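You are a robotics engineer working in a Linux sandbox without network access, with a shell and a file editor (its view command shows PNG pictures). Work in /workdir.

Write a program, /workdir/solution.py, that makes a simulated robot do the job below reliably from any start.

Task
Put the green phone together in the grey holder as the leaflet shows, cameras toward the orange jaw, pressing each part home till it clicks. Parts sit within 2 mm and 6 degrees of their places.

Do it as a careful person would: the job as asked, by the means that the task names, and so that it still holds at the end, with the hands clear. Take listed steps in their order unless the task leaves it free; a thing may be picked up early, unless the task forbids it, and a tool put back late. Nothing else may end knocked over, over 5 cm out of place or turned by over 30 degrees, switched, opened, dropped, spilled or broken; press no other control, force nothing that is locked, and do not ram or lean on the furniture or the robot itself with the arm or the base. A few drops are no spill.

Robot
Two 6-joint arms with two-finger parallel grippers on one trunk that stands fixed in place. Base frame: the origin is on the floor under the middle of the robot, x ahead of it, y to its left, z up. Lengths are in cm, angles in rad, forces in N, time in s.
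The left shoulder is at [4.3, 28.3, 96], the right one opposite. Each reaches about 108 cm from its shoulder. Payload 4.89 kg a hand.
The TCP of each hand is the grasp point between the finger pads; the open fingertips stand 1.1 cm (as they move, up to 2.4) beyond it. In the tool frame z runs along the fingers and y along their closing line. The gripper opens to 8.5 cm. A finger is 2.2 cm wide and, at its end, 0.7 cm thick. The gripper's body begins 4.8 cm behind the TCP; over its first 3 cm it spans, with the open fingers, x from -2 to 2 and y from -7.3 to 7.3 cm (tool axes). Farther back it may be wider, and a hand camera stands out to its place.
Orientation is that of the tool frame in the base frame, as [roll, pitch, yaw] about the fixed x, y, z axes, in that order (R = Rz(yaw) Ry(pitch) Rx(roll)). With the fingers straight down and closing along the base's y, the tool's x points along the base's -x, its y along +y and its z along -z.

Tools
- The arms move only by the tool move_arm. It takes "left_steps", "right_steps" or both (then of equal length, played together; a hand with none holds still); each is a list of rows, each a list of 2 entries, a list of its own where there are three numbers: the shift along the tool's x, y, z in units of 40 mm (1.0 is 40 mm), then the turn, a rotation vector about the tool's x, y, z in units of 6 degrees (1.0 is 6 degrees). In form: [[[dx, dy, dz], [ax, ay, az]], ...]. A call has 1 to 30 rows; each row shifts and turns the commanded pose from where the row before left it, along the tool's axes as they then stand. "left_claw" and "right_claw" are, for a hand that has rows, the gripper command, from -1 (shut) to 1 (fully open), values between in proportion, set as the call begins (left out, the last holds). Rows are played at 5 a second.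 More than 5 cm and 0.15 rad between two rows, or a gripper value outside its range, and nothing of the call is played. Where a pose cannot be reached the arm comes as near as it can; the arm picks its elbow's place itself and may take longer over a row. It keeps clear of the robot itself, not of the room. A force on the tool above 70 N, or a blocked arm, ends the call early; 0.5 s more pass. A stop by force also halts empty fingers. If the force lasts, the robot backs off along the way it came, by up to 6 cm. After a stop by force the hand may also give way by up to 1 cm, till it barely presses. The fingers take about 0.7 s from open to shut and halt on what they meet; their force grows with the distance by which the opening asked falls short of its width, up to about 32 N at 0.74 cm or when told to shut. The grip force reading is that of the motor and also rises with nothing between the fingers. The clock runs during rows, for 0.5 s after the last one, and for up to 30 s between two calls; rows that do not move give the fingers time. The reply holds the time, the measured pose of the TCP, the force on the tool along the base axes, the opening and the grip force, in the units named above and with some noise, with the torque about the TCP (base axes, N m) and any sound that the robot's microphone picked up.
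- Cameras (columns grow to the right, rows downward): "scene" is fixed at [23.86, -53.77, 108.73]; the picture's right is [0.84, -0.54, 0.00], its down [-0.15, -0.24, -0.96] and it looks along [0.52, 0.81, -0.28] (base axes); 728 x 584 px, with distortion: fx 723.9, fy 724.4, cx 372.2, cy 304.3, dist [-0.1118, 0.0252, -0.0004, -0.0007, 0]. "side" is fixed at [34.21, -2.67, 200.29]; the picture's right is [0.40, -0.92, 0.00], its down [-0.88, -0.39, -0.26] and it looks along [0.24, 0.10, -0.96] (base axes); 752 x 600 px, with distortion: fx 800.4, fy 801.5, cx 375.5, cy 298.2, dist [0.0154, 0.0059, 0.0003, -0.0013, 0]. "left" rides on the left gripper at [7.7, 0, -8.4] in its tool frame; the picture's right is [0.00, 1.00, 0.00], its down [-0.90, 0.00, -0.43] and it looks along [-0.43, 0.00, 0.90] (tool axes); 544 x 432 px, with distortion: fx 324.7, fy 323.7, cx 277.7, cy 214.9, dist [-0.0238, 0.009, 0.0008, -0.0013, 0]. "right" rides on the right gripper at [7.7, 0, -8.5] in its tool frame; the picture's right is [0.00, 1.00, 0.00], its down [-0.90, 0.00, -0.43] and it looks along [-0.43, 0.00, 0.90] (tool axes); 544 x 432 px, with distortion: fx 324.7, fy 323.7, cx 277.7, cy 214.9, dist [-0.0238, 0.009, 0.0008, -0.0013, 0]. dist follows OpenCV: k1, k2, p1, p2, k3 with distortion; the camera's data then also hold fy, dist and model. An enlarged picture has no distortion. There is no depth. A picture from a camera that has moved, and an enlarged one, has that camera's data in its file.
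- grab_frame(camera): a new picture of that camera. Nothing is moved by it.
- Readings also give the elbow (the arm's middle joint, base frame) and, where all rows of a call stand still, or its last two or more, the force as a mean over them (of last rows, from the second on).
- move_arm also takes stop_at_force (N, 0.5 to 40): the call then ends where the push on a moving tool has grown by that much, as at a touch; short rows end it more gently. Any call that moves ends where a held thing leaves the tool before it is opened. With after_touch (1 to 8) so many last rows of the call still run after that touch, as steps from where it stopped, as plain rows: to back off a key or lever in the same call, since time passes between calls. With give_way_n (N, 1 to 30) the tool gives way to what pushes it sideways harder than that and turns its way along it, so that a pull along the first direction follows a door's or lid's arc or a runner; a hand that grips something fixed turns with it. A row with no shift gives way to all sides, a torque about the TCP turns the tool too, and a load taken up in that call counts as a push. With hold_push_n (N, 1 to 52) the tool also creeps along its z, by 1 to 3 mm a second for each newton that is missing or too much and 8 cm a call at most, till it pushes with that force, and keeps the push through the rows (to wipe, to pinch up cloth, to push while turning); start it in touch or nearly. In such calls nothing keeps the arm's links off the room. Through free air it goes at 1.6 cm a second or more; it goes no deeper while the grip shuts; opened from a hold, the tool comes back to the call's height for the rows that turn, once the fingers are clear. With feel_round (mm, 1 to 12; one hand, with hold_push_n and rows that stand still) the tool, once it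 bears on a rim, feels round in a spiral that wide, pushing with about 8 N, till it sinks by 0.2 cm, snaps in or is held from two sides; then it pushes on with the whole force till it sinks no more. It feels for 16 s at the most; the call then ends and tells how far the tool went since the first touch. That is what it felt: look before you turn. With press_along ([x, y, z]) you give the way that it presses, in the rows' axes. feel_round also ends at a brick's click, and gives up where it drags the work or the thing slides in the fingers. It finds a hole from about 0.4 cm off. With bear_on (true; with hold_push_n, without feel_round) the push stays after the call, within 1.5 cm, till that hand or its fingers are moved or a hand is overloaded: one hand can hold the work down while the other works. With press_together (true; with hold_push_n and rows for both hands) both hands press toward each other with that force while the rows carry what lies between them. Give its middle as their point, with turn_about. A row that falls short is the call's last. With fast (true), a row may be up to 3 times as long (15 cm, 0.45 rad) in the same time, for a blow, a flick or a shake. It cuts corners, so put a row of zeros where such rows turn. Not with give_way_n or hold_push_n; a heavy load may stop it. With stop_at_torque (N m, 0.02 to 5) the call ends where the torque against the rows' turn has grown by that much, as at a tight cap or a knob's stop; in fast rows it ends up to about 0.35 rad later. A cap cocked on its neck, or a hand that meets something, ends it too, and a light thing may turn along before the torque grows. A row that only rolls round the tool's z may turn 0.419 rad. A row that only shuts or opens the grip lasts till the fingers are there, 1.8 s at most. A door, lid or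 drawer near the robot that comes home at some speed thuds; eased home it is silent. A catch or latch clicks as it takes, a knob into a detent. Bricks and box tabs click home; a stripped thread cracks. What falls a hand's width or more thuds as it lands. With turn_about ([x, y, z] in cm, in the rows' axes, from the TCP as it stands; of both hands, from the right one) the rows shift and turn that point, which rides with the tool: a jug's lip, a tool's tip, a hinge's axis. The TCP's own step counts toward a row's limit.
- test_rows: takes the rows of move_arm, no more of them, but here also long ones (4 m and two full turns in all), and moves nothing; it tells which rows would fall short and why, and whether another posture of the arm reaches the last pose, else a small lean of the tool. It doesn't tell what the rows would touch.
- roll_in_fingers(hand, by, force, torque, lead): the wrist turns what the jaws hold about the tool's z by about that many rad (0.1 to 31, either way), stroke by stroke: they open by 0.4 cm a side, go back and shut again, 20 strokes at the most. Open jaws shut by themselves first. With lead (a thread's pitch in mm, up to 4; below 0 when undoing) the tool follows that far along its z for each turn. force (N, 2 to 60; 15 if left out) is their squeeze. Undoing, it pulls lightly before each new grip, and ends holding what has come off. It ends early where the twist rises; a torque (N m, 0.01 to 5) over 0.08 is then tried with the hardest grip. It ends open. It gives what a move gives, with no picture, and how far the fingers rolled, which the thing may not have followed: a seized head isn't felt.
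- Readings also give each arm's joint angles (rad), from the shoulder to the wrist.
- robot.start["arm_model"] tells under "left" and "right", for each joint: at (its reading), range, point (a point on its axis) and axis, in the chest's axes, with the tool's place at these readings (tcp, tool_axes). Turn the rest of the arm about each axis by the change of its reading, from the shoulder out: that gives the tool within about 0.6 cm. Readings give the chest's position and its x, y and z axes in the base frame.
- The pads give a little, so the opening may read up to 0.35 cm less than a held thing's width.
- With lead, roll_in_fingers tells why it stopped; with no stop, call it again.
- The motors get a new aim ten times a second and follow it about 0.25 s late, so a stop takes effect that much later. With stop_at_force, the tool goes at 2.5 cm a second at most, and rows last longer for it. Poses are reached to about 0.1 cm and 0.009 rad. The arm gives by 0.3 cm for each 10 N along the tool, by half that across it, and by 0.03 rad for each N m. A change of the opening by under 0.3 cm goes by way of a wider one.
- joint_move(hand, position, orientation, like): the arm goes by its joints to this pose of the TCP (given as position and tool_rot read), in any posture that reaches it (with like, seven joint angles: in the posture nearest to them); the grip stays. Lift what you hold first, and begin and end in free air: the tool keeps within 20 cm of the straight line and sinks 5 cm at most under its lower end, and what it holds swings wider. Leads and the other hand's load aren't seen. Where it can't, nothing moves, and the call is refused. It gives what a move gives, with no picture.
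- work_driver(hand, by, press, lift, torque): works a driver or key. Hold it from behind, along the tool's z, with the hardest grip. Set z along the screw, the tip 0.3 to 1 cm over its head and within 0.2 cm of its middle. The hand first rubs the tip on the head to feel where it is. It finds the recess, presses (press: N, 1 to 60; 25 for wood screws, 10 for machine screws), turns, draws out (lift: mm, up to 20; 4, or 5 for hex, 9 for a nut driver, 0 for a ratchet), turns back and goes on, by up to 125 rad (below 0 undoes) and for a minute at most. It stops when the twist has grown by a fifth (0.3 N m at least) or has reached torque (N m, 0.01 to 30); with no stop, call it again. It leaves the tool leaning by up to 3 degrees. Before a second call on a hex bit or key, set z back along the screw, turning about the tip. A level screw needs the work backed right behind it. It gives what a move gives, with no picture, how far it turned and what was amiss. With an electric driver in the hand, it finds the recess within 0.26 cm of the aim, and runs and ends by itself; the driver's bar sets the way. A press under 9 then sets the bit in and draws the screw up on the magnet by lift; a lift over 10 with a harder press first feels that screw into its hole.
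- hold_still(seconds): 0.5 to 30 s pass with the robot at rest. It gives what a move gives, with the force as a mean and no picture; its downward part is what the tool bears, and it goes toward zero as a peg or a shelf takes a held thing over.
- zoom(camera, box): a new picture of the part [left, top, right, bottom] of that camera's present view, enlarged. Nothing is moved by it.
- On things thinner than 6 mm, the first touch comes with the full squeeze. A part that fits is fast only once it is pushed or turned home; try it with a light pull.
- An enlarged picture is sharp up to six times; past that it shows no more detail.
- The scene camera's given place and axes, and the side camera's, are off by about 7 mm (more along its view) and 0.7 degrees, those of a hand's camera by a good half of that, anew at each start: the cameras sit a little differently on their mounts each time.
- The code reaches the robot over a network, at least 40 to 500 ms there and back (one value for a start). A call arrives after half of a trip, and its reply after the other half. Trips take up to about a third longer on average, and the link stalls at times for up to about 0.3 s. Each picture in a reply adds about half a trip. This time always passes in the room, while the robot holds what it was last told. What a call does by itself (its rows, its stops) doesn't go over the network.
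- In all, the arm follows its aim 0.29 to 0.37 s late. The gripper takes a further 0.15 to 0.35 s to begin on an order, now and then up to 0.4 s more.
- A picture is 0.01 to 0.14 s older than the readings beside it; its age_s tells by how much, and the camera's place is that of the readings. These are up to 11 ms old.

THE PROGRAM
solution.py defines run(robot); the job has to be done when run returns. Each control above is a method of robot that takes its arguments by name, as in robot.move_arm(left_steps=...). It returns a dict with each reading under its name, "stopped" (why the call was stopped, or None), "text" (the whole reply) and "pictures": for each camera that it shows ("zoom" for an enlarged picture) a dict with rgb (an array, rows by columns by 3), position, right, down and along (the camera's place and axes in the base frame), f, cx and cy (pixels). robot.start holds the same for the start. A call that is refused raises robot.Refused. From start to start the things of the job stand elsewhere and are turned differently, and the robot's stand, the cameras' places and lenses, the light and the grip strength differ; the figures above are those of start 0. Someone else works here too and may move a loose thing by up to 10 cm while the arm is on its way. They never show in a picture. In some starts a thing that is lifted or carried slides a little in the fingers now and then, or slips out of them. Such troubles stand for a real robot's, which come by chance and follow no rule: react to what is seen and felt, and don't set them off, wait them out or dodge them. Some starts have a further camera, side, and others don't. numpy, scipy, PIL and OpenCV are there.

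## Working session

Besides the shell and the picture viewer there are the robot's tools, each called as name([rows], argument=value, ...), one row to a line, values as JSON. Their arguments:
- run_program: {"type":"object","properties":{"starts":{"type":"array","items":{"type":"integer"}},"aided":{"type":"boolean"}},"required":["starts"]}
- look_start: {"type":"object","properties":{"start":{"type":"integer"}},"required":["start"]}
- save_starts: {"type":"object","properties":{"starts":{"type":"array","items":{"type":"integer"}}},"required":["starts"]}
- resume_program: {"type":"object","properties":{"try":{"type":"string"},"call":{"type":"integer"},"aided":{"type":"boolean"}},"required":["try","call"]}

Start 0 reads:
time: 0.0
left_position: [58.99, 21.75, 101.04]
left_tool_rot: [-3.141, 0.0, 3.141]
left_wrist_force: [0.6, -0.2, 0.1]
left_ft_torque: [0.0, 0.01, -0.01]
left_opening: 8.53
left_grasp_force: 0.0
left_joint angles: [0.126, 0.188, 0.0, 1.707, 1.895, 1.571, 0.126]
left_elbow: [13.57, 40.44, 137.86]
right_position: [53.99, -15.02, 101.72]
right_tool_rot: [-3.142, 0.0, -3.142]
right_wrist_force: [-0.6, -0.9, -0.7]
right_ft_torque: [0.02, -0.02, -0.03]
right_opening: 8.55
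right_grasp_force: 0.0
right_joint angles: [0.267, 0.145, 0.0, 1.74, 1.885, 1.571, 0.267]
right_elbow: [11.88, -40.03, 137.85]
chest position: [0.02, 0.01, 96.0]
chest axes: [[1.0, -0.0002, 0.0], [0.0002, 1.0, 0.0], [0.0, 0.0, 1.0]]
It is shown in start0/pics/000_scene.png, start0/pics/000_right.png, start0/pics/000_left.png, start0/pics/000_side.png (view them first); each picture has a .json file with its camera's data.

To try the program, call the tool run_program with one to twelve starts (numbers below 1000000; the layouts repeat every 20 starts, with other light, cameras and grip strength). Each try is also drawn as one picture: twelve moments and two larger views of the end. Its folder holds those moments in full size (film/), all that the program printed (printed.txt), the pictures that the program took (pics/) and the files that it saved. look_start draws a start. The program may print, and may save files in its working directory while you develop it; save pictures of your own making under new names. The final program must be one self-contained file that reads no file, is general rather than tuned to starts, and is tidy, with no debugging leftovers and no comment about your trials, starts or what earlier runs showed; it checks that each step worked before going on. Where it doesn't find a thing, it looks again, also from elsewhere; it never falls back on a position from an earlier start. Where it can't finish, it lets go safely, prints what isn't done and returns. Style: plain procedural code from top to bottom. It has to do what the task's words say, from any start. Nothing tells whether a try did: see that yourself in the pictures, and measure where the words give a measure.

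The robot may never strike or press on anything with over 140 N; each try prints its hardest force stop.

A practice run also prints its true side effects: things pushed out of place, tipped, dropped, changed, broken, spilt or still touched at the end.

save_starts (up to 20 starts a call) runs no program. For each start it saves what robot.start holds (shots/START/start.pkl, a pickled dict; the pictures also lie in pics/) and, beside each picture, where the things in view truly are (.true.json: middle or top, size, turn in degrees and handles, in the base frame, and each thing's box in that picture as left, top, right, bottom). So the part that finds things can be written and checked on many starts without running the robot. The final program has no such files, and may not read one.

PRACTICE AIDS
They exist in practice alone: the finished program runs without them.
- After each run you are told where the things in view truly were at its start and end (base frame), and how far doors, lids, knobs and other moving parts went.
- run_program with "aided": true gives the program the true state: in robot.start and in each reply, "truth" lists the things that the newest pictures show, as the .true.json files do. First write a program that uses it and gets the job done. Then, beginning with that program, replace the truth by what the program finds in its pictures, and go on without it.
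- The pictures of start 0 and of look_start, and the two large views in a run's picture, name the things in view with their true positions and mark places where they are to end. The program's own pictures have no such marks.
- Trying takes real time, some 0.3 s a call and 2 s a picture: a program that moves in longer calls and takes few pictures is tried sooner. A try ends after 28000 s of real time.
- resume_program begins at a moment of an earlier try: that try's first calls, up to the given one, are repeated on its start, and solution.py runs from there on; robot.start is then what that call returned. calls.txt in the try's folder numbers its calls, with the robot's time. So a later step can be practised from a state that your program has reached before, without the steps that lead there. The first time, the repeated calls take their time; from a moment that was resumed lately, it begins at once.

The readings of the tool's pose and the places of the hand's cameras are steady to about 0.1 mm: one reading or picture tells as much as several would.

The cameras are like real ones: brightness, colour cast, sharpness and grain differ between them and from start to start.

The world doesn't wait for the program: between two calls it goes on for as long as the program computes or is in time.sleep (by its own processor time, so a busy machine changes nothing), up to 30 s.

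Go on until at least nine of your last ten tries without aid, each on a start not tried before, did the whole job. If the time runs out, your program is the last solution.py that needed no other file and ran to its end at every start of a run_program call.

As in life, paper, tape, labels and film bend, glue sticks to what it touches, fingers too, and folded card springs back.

```bash
cd /workdir; ls -laR . | head -50; cat start0/pics/*.json; nproc; free -g
```

```text
.:
total 16
drwxr-xr-x  4 agent agent 4096 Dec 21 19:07 .
drwxr-xr-x 22 root  root  4096 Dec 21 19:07 ..
drwxr-xr-x  2 agent agent 4096 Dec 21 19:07 pics
drwxr-xr-x  3 agent agent 4096 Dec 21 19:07 start0

./pics:
total 8
drwxr-xr-x 2 agent agent 4096 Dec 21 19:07 .
drwxr-xr-x 4 agent agent 4096 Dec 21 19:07 ..

./start0:
total 12
drwxr-xr-x 3 agent agent 4096 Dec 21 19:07 .
drwxr-xr-x 4 agent agent 4096 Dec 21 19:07 ..
drwxr-xr-x 2 agent agent 4096 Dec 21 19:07 pics

./start0/pics:
total 1760
drwxr-xr-x 2 agent agent   4096 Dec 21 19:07 .
drwxr-xr-x 3 agent agent   4096 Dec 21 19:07 ..
-rw-r--r-- 1 agent agent    273 Jan  1  1970 000_left.json
-rw-r--r-- 1 agent agent 306577 Jan  1  1970 000_left.png
-rw-r--r-- 1 agent agent    272 Jan  1  1970 000_right.json
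-rw-r--r-- 1 agent agent 278501 Jan  1  1970 000_right.png
-rw-r--r-- 1 agent agent    271 Jan  1  1970 000_scene.json
-rw-r--r-- 1 agent agent 591178 Jan  1  1970 000_scene.png
-rw-r--r-- 1 agent agent    273 Jan  1  1970 000_side.json
-rw-r--r-- 1 agent agent 597975 Jan  1  1970 000_side.png
{"position": [51.24, 21.71, 109.45], "right": [-0.0003, 1.0, -0.0005], "down": [0.9021, 0.0005, 0.4317], "along": [0.4317, -0.0004, -0.9021], "f": 324.7, "cx": 277.7, "cy": 214.9, "fy": 323.7, "dist": [-0.0238, 0.009, 0.0008, -0.0013, 0], "model": "radial", "age_s": 0.038}{"position": [46.44, -14.93, 110.25], "right": [0.0001, 1.0, 0.0003], "down": [0.9021, -0.0002, 0.4315], "along": [0.4315, 0.0002, -0.9021], "f": 324.7, "cx": 277.7, "cy": 214.9, "fy": 323.7, "dist": [-0.0238, 0.009, 0.0008, -0.0013, 0], "model": "radial", "age_s": 0.043}{"position": [23.86, -53.77, 108.73], "right": [0.8427, -0.5384, 0.0], "down": [-0.1508, -0.236, -0.96], "along": [0.5168, 0.809, -0.28], "f": 723.9, "cx": 372.2, "cy": 304.3, "fy": 724.4, "dist": [-0.1118, 0.0252, -0.0004, -0.0007, 0], "model": "radial", "age_s": 0.049}{"position": [34.21, -2.67, 200.29], "right": [0.3992, -0.9169, 0.0], "down": [-0.8848, -0.3852, -0.2623], "along": [0.2405, 0.1047, -0.965], "f": 800.4, "cx": 375.5, "cy": 298.2, "fy": 801.5, "dist": [0.0154, 0.0059, 0.0003, -0.0013, 0], "model": "radial", "age_s": 0.026}2
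               total        used        free      shared  buff/cache   available
Mem:               3           0           3           0           0           3
Swap:              0           0           0
```

View /workdir/start0/pics/000_scene.png

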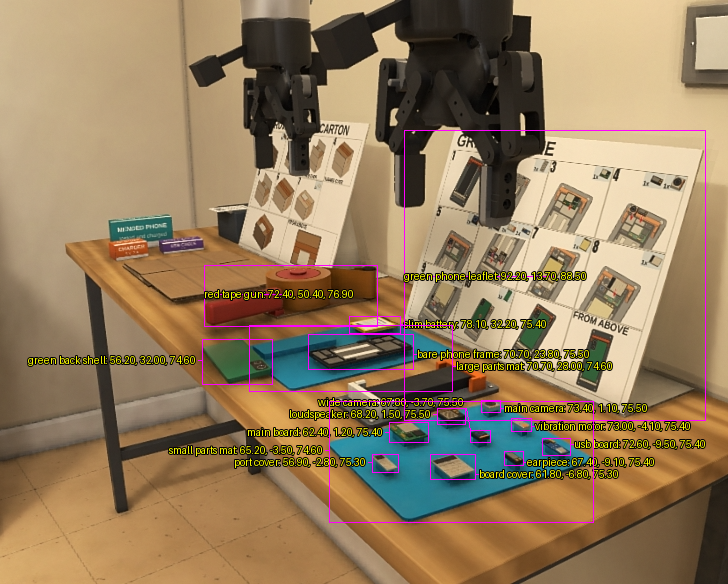

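View /workdir/start0/pics/000_right.png

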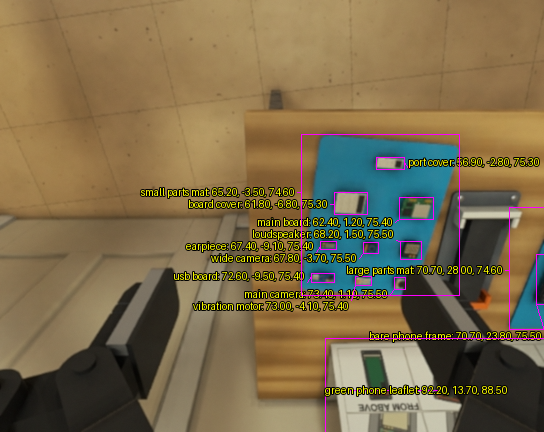

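View /workdir/start0/pics/000_left.png

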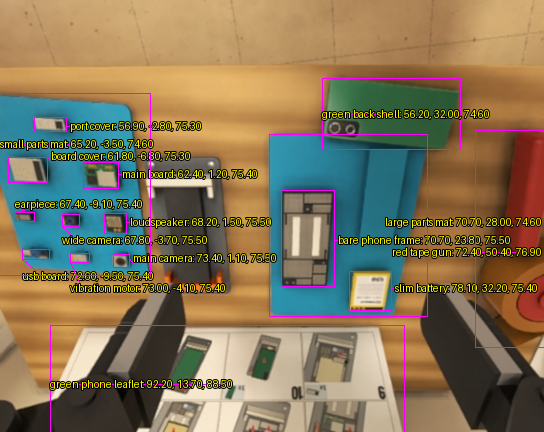

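View /workdir/start0/pics/000_side.png

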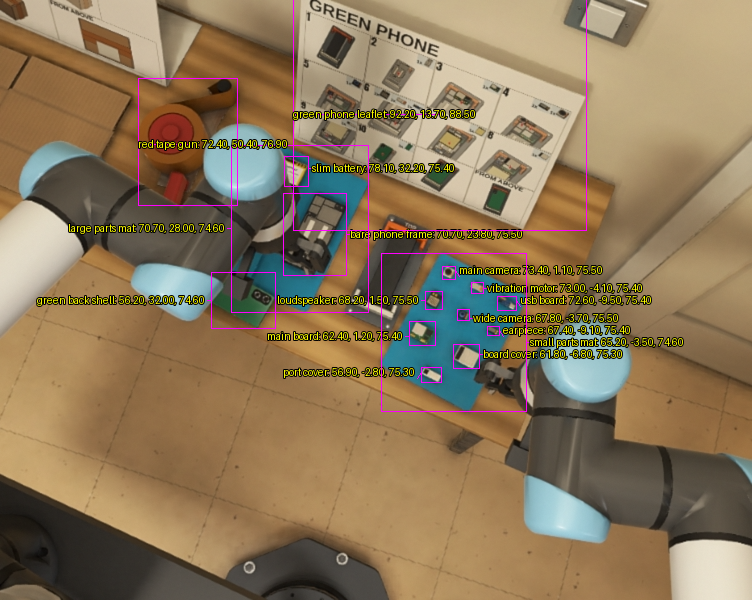

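save_starts(starts=[0,1,2,3,4,5,6,7,8,9,10,11,12,13,14,15,16,17,18,19])

```text
shots/0: start.pkl, pics/000_scene.true.json, pics/000_right.true.json, pics/000_left.true.json, pics/000_side.true.json
shots/1: start.pkl, pics/000_scene.true.json, pics/000_right.true.json, pics/000_left.true.json, pics/000_side.true.json
shots/2: start.pkl, pics/000_scene.true.json, pics/000_right.true.json, pics/000_left.true.json, pics/000_side.true.json
shots/3: start.pkl, pics/000_scene.true.json, pics/000_right.true.json, pics/000_left.true.json, pics/000_side.true.json
shots/4: start.pkl, pics/000_scene.true.json, pics/000_right.true.json, pics/000_left.true.json, pics/000_side.true.json
shots/5: start.pkl, pics/000_scene.true.json, pics/000_right.true.json, pics/000_left.true.json, pics/000_side.true.json
shots/6: start.pkl, pics/000_scene.true.json, pics/000_right.true.json, pics/000_left.true.json, pics/000_side.true.json
shots/7: start.pkl, pics/000_scene.true.json, pics/000_right.true.json, pics/000_left.true.json, pics/000_side.true.json
shots/8: start.pkl, pics/000_scene.true.json, pics/000_right.true.json, pics/000_left.true.json, pics/000_side.true.json
shots/9: start.pkl, pics/000_scene.true.json, pics/000_right.true.json, pics/000_left.true.json, pics/000_side.true.json
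shots/10: start.pkl, pics/000_scene.true.json, pics/000_right.true.json, pics/000_left.true.json, pics/000_side.true.json
shots/11: start.pkl, pics/000_scene.true.json, pics/000_right.true.json, pics/000_left.true.json, pics/000_side.true.json
shots/12: start.pkl, pics/000_scene.true.json, pics/000_right.true.json, pics/000_left.true.json, pics/000_side.true.json
shots/13: start.pkl, pics/000_scene.true.json, pics/000_right.true.json, pics/000_left.true.json, pics/000_side.true.json
shots/14: start.pkl, pics/000_scene.true.json, pics/000_right.true.json, pics/000_left.true.json, pics/000_side.true.json
shots/15: start.pkl, pics/000_scene.true.json, pics/000_right.true.json, pics/000_left.true.json, pics/000_side.true.json
shots/16: start.pkl, pics/000_scene.true.json, pics/000_right.true.json, pics/000_left.true.json, pics/000_side.true.json
shots/17: start.pkl, pics/000_scene.true.json, pics/000_right.true.json, pics/000_left.true.json, pics/000_side.true.json
shots/18: start.pkl, pics/000_scene.true.json, pics/000_right.true.json, pics/000_left.true.json, pics/000_side.true.json
shots/19: start.pkl, pics/000_scene.true.json, pics/000_right.true.json, pics/000_left.true.json, pics/000_side.true.json
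```

```bash
cd /workdir; ls -R shots | head -40; python3 -c "
import numpy, scipy, cv2, PIL, sys
print(sys.version, numpy.__version__, scipy.__version__, cv2.__version__, PIL.__version__)"; pip list 2>/dev/null
```

```text
shots:
0
1
10
11
12
13
14
15
16
17
18
19
2
3
4
5
6
7
8
9

shots/0:
pics
start.pkl

shots/0/pics:
000_left.json
000_left.png
000_left.true.json
000_right.json
000_right.png
000_right.true.json
000_scene.json
000_scene.png
000_scene.true.json
000_side.json
000_side.png
000_side.true.json

3.13.15 (main, Aug  5 2026, 12:25:43) [GCC 15.3.0] 2.3.5 1.16.1 4.12.0 12.3.0
```

```bash
cd /workdir; cat shots/0/pics/000_left.true.json; echo; python3 -c "
import pickle
s=pickle.load(open('shots/0/start.pkl','rb'))
for k,v in s.items():
    if k=='pictures':
        for c,p in v.items(): print(c,{a:(b if a!='rgb' else b.shape) for a,b in p.items()})
    else: print(k,':',v)
"
```

```text
{"time_s": 0.0, "things": [{"name": "bare phone frame", "centre": [70.7, 23.8, 75.5], "size": [5.8, 13.0, 0.6], "yaw": -90.0, "tilt": 0, "foot_top_z": [75.2, 75.8], "box": [281, 190, 334, 286]}, {"name": "main board", "centre": [62.4, 1.2, 75.4], "size": [3.4, 2.6, 0.3], "yaw": -95.0, "tilt": 0, "foot_top_z": [75.2, 75.5], "box": [83, 162, 118, 188]}, {"name": "main camera", "centre": [73.4, 1.1, 75.5], "size": [1.5, 1.5, 0.6], "yaw": -95.0, "tilt": 0, "foot_top_z": [75.2, 75.8], "box": [113, 254, 129, 267]}, {"name": "earpiece", "centre": [67.4, -9.1, 75.4], "size": [1.8, 0.9, 0.5], "yaw": -95.0, "tilt": 0, "foot_top_z": [75.2, 75.7], "box": [15, 212, 34, 221]}, {"name": "wide camera", "centre": [67.8, -3.7, 75.5], "size": [1.5, 1.3, 0.5], "yaw": -95.0, "tilt": 0, "foot_top_z": [75.2, 75.7], "box": [62, 214, 79, 226]}, {"name": "usb board", "centre": [72.6, -9.5, 75.4], "size":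 [3.0, 1.1, 0.3], "yaw": -95.0, "tilt": 0, "foot_top_z": [75.2, 75.5], "box": [22, 249, 49, 259]}, {"name": "vibration motor", "centre": [73.0, -4.1, 75.4], "size": [2.0, 1.0, 0.4], "yaw": -95.0, "tilt": 0, "foot_top_z": [75.2, 75.6], "box": [70, 253, 89, 262]}, {"name": "loudspeaker", "centre": [68.2, 1.5, 75.5], "size": [2.0, 2.3, 0.5], "yaw": -95.0, "tilt": 0, "foot_top_z": [75.2, 75.7], "box": [104, 213, 126, 233]}, {"name": "slim battery", "centre": [78.1, 32.2, 75.4], "size": [4.5, 6.0, 0.5], "yaw": -90.0, "tilt": 0, "foot_top_z": [75.2, 75.7], "box": [349, 271, 391, 310]}, {"name": "board cover", "centre": [61.8, -6.8, 75.3], "size": [3.4, 2.6, 0.2], "yaw": -95.0, "tilt": 0, "foot_top_z": [75.2, 75.4], "box": [8, 157, 47, 182]}, {"name": "port cover", "centre": [56.9, -2.8, 75.3], "size": [3.0, 1.1, 0.2], "yaw": -95.0, "tilt": 0, "foot_top_z": [75.2, 75.4], "box": [34, 117, 66, 131]}, {"name": "green back shell", "centre": [56.2, 32.0, 74.6], "size": [5.8, 13.0, 0.8], "yaw": 174.0, "tilt": 4, "foot_top_z": [74.0, 75.2], "box": [322, 78, 460, 149]}, {"name": "large parts mat", "centre": [70.7, 28.0, 74.6], "size": [17.0, 25.0, 1.2], "yaw": -90.0, "tilt": 0, "foot_top_z": [74.0, 75.2], "box": [269, 134, 427, 316]}, {"name": "small parts mat", "centre": [65.2, -3.5, 74.6], "size": [16.0, 21.5, 1.2], "yaw": -95.0, "tilt": 0, "foot_top_z": [74.0, 75.2], "box": [-3, 93, 150, 275]}, {"name": "green phone leaflet", "centre": [92.2, 13.7, 88.5], "size": [42.0, 13.6, 29.0], "yaw": -89.0, "tilt": 0, "foot_top_z": [74.0, 103.0], "box": [50, 325, 404, 439]}, {"name": "red tape gun", "centre": [72.4, 50.4, 76.9], "size": [30.7, 12.5, 5.8], "yaw": 10.0, "tilt": 0, "foot_top_z": [74.0, 79.8], "handles": [[63.5, 47.1, 76.9]], "box": [475, 130, 556, 347]}]}
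stopped : None
text : time: 0.0
left_position: [58.99, 21.75, 101.04]
left_tool_rot: [-3.141, 0.0, 3.141]
left_wrist_force: [0.6, -0.2, 0.1]
left_ft_torque: [0.0, 0.01, -0.01]
left_opening: 8.53
left_grasp_force: 0.0
left_joint angles: [0.126, 0.188, 0.0, 1.707, 1.895, 1.571, 0.126]
left_elbow: [13.57, 40.44, 137.86]
right_position: [53.99, -15.02, 101.72]
right_tool_rot: [-3.142, 0.0, -3.142]
right_wrist_force: [-0.6, -0.9, -0.7]
right_ft_torque: [0.02, -0.02, -0.03]
right_opening: 8.55
right_grasp_force: 0.0
right_joint angles: [0.267, 0.145, 0.0, 1.74, 1.885, 1.571, 0.267]
right_elbow: [11.88, -40.03, 137.85]
chest position: [0.02, 0.01, 96.0]
chest axes: [[1.0, -0.0002, 0.0], [0.0002, 1.0, 0.0], [0.0, 0.0, 1.0]]
time : 0.0
left_position : [58.99, 21.75, 101.04]
left_tool_rot : [-3.141, 0.0, 3.141]
left_wrist_force : [0.6, -0.2, 0.1]
left_ft_torque : [0.0, 0.01, -0.01]
left_opening : 8.53
left_grasp_force : 0.0
left_joint angles : [0.126, 0.188, 0.0, 1.707, 1.895, 1.571, 0.126]
left_elbow : [13.57, 40.44, 137.86]
right_position : [53.99, -15.02, 101.72]
right_tool_rot : [-3.142, 0.0, -3.142]
right_wrist_force : [-0.6, -0.9, -0.7]
right_ft_torque : [0.02, -0.02, -0.03]
right_opening : 8.55
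right_grasp_force : 0.0
right_joint angles : [0.267, 0.145, 0.0, 1.74, 1.885, 1.571, 0.267]
right_elbow : [11.88, -40.03, 137.85]
chest position : [0.02, 0.01, 96.0]
chest axes : [[1.0, -0.0002, 0.0], [0.0002, 1.0, 0.0], [0.0, 0.0, 1.0]]
scene {'position': array([ 23.86, -53.77, 108.73]), 'right': array([ 0.8427, -0.5384,  0.    ]), 'down': array([-0.1508, -0.236 , -0.96  ]), 'along': array([ 0.5168,  0.809 , -0.28  ]), 'f': 723.9, 'cx': 372.2, 'cy': 304.3, 'fy': 724.4, 'dist': array([-0.1118,  0.0252, -0.0004, -0.0007,  0.    ]), 'model': 'radial', 'age_s': 0.049, 'rgb': (584, 728, 3)}
right {'position': array([ 46.44, -14.93, 110.25]), 'right': array([1.e-04, 1.e+00, 3.e-04]), 'down': array([ 9.021e-01, -2.000e-04,  4.315e-01]), 'along': array([ 4.315e-01,  2.000e-04, -9.021e-01]), 'f': 324.7, 'cx': 277.7, 'cy': 214.9, 'fy': 323.7, 'dist': array([-0.0238,  0.009 ,  0.0008, -0.0013,  0.    ]), 'model': 'radial', 'age_s': 0.043, 'rgb': (432, 544, 3)}
left {'position': array([ 51.24,  21.71, 109.45]), 'right': array([-3.e-04,  1.e+00, -5.e-04]), 'down': array([9.021e-01, 5.000e-04, 4.317e-01]), 'along': array([ 4.317e-01, -4.000e-04, -9.021e-01]), 'f': 324.7, 'cx': 277.7, 'cy': 214.9, 'fy': 323.7, 'dist': array([-0.0238,  0.009 ,  0.0008, -0.0013,  0.    ]), 'model': 'radial', 'age_s': 0.038, 'rgb': (432, 544, 3)}
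side {'position': array([ 34.21,  -2.67, 200.29]), 'right': array([ 0.3992, -0.9169,  0.    ]), 'down': array([-0.8848, -0.3852, -0.2623]), 'along': array([ 0.2405,  0.1047, -0.965 ]), 'f': 800.4, 'cx': 375.5, 'cy': 298.2, 'fy': 801.5, 'dist': array([ 0.0154,  0.0059,  0.0003, -0.0013,  0.    ]), 'model': 'radial', 'age_s': 0.026, 'rgb': (600, 752, 3)}
arm_model : {'left': {'at': [0.12636, 0.1885, 0.0, 1.70658, 1.89543, 1.57045, 0.12636], 'range': [[-2.96706, 2.96706], [-1.65806, 1.95477], [0.0, 0.0], [0.03491, 2.86234], [-1.15192, 4.76475], [-2.96706, 2.96706], [-3.05433, 3.05433]], 'point': [[6.0, 42.0, 0.0], [4.26, 28.31, 0.0], [4.26, 28.31, 0.0], [13.81, 40.3, 41.75], [50.67, 35.62, 29.26], [49.07, 23.02, 29.26], [59.0, 21.76, 19.26]], 'axis': [[0.0, 0.0, -1.0], [0.126, 0.992, 0.0], [0.0, 0.0, 0.0], [0.126, 0.992, 0.0], [-0.126, -0.992, 0.0], [0.992, -0.126, 0.0003], [-0.0002, 0.0003, 1.0]], 'slides': [False, False, False, False, False, False, False], 'tcp': [59.0, 21.75, 5.06], 'tool_axes': [[-1.0, 0.0, -0.0002], [0.0, 1.0, -0.0003], [0.0002, -0.0003, -1.0]]}, 'right': {'at': [0.26651, 0.14504, 0.0, 1.74044, 1.88583, 1.57045, 0.26686], 'range': [[-2.96706, 2.96706], [-1.65806, 1.95477], [0.0, 0.0], [0.03491, 2.86234], [-1.15192, 4.76475], [-2.96706, 2.96706], [-3.05433, 3.05433]], 'point': [[6.0, -42.0, 0.0], [2.37, -28.69, 0.0], [2.37, -28.69, 0.0], [11.74, -39.71, 42.05], [47.7, -29.89, 29.92], [44.36, -17.64, 29.92], [54.01, -15.0, 19.93]], 'axis': [[0.0, 0.0, 1.0], [-0.2634, 0.9647, 0.0], [0.0, 0.0, 0.0], [-0.2634, 0.9647, 0.0], [0.2634, -0.9647, 0.0], [-0.9647, -0.2634, -0.0003], [0.0002, 0.0004, -1.0]], 'slides': [False, False, False, False, False, False, False], 'tcp': [54.01, -15.0, 5.72], 'tool_axes': [[-1.0, 0.0003, -0.0002], [0.0003, 1.0, 0.0004], [0.0002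, 0.0004, -1.0]]}}
```

```bash
cd /workdir; mkdir -p my; python3 -c "
import cv2, numpy as np, os
for nm,rng in (('a',range(0,10)),('b',range(10,20))):
    rows=[]
    for i in rng:
        ims=[cv2.resize(cv2.imread(f'shots/{i}/pics/000_{c}.png'),(400,318)) for c in ('scene','right','left')]
        im=np.hstack(ims); cv2.putText(im,str(i),(5,25),0,1,(0,0,255),2); rows.append(im)
    cv2.imwrite(f'my/ov_{nm}1.png',np.vstack(rows[:5]));cv2.imwrite(f'my/ov_{nm}2.png',np.vstack(rows[5:]))
"
```

```text
(no output)
```

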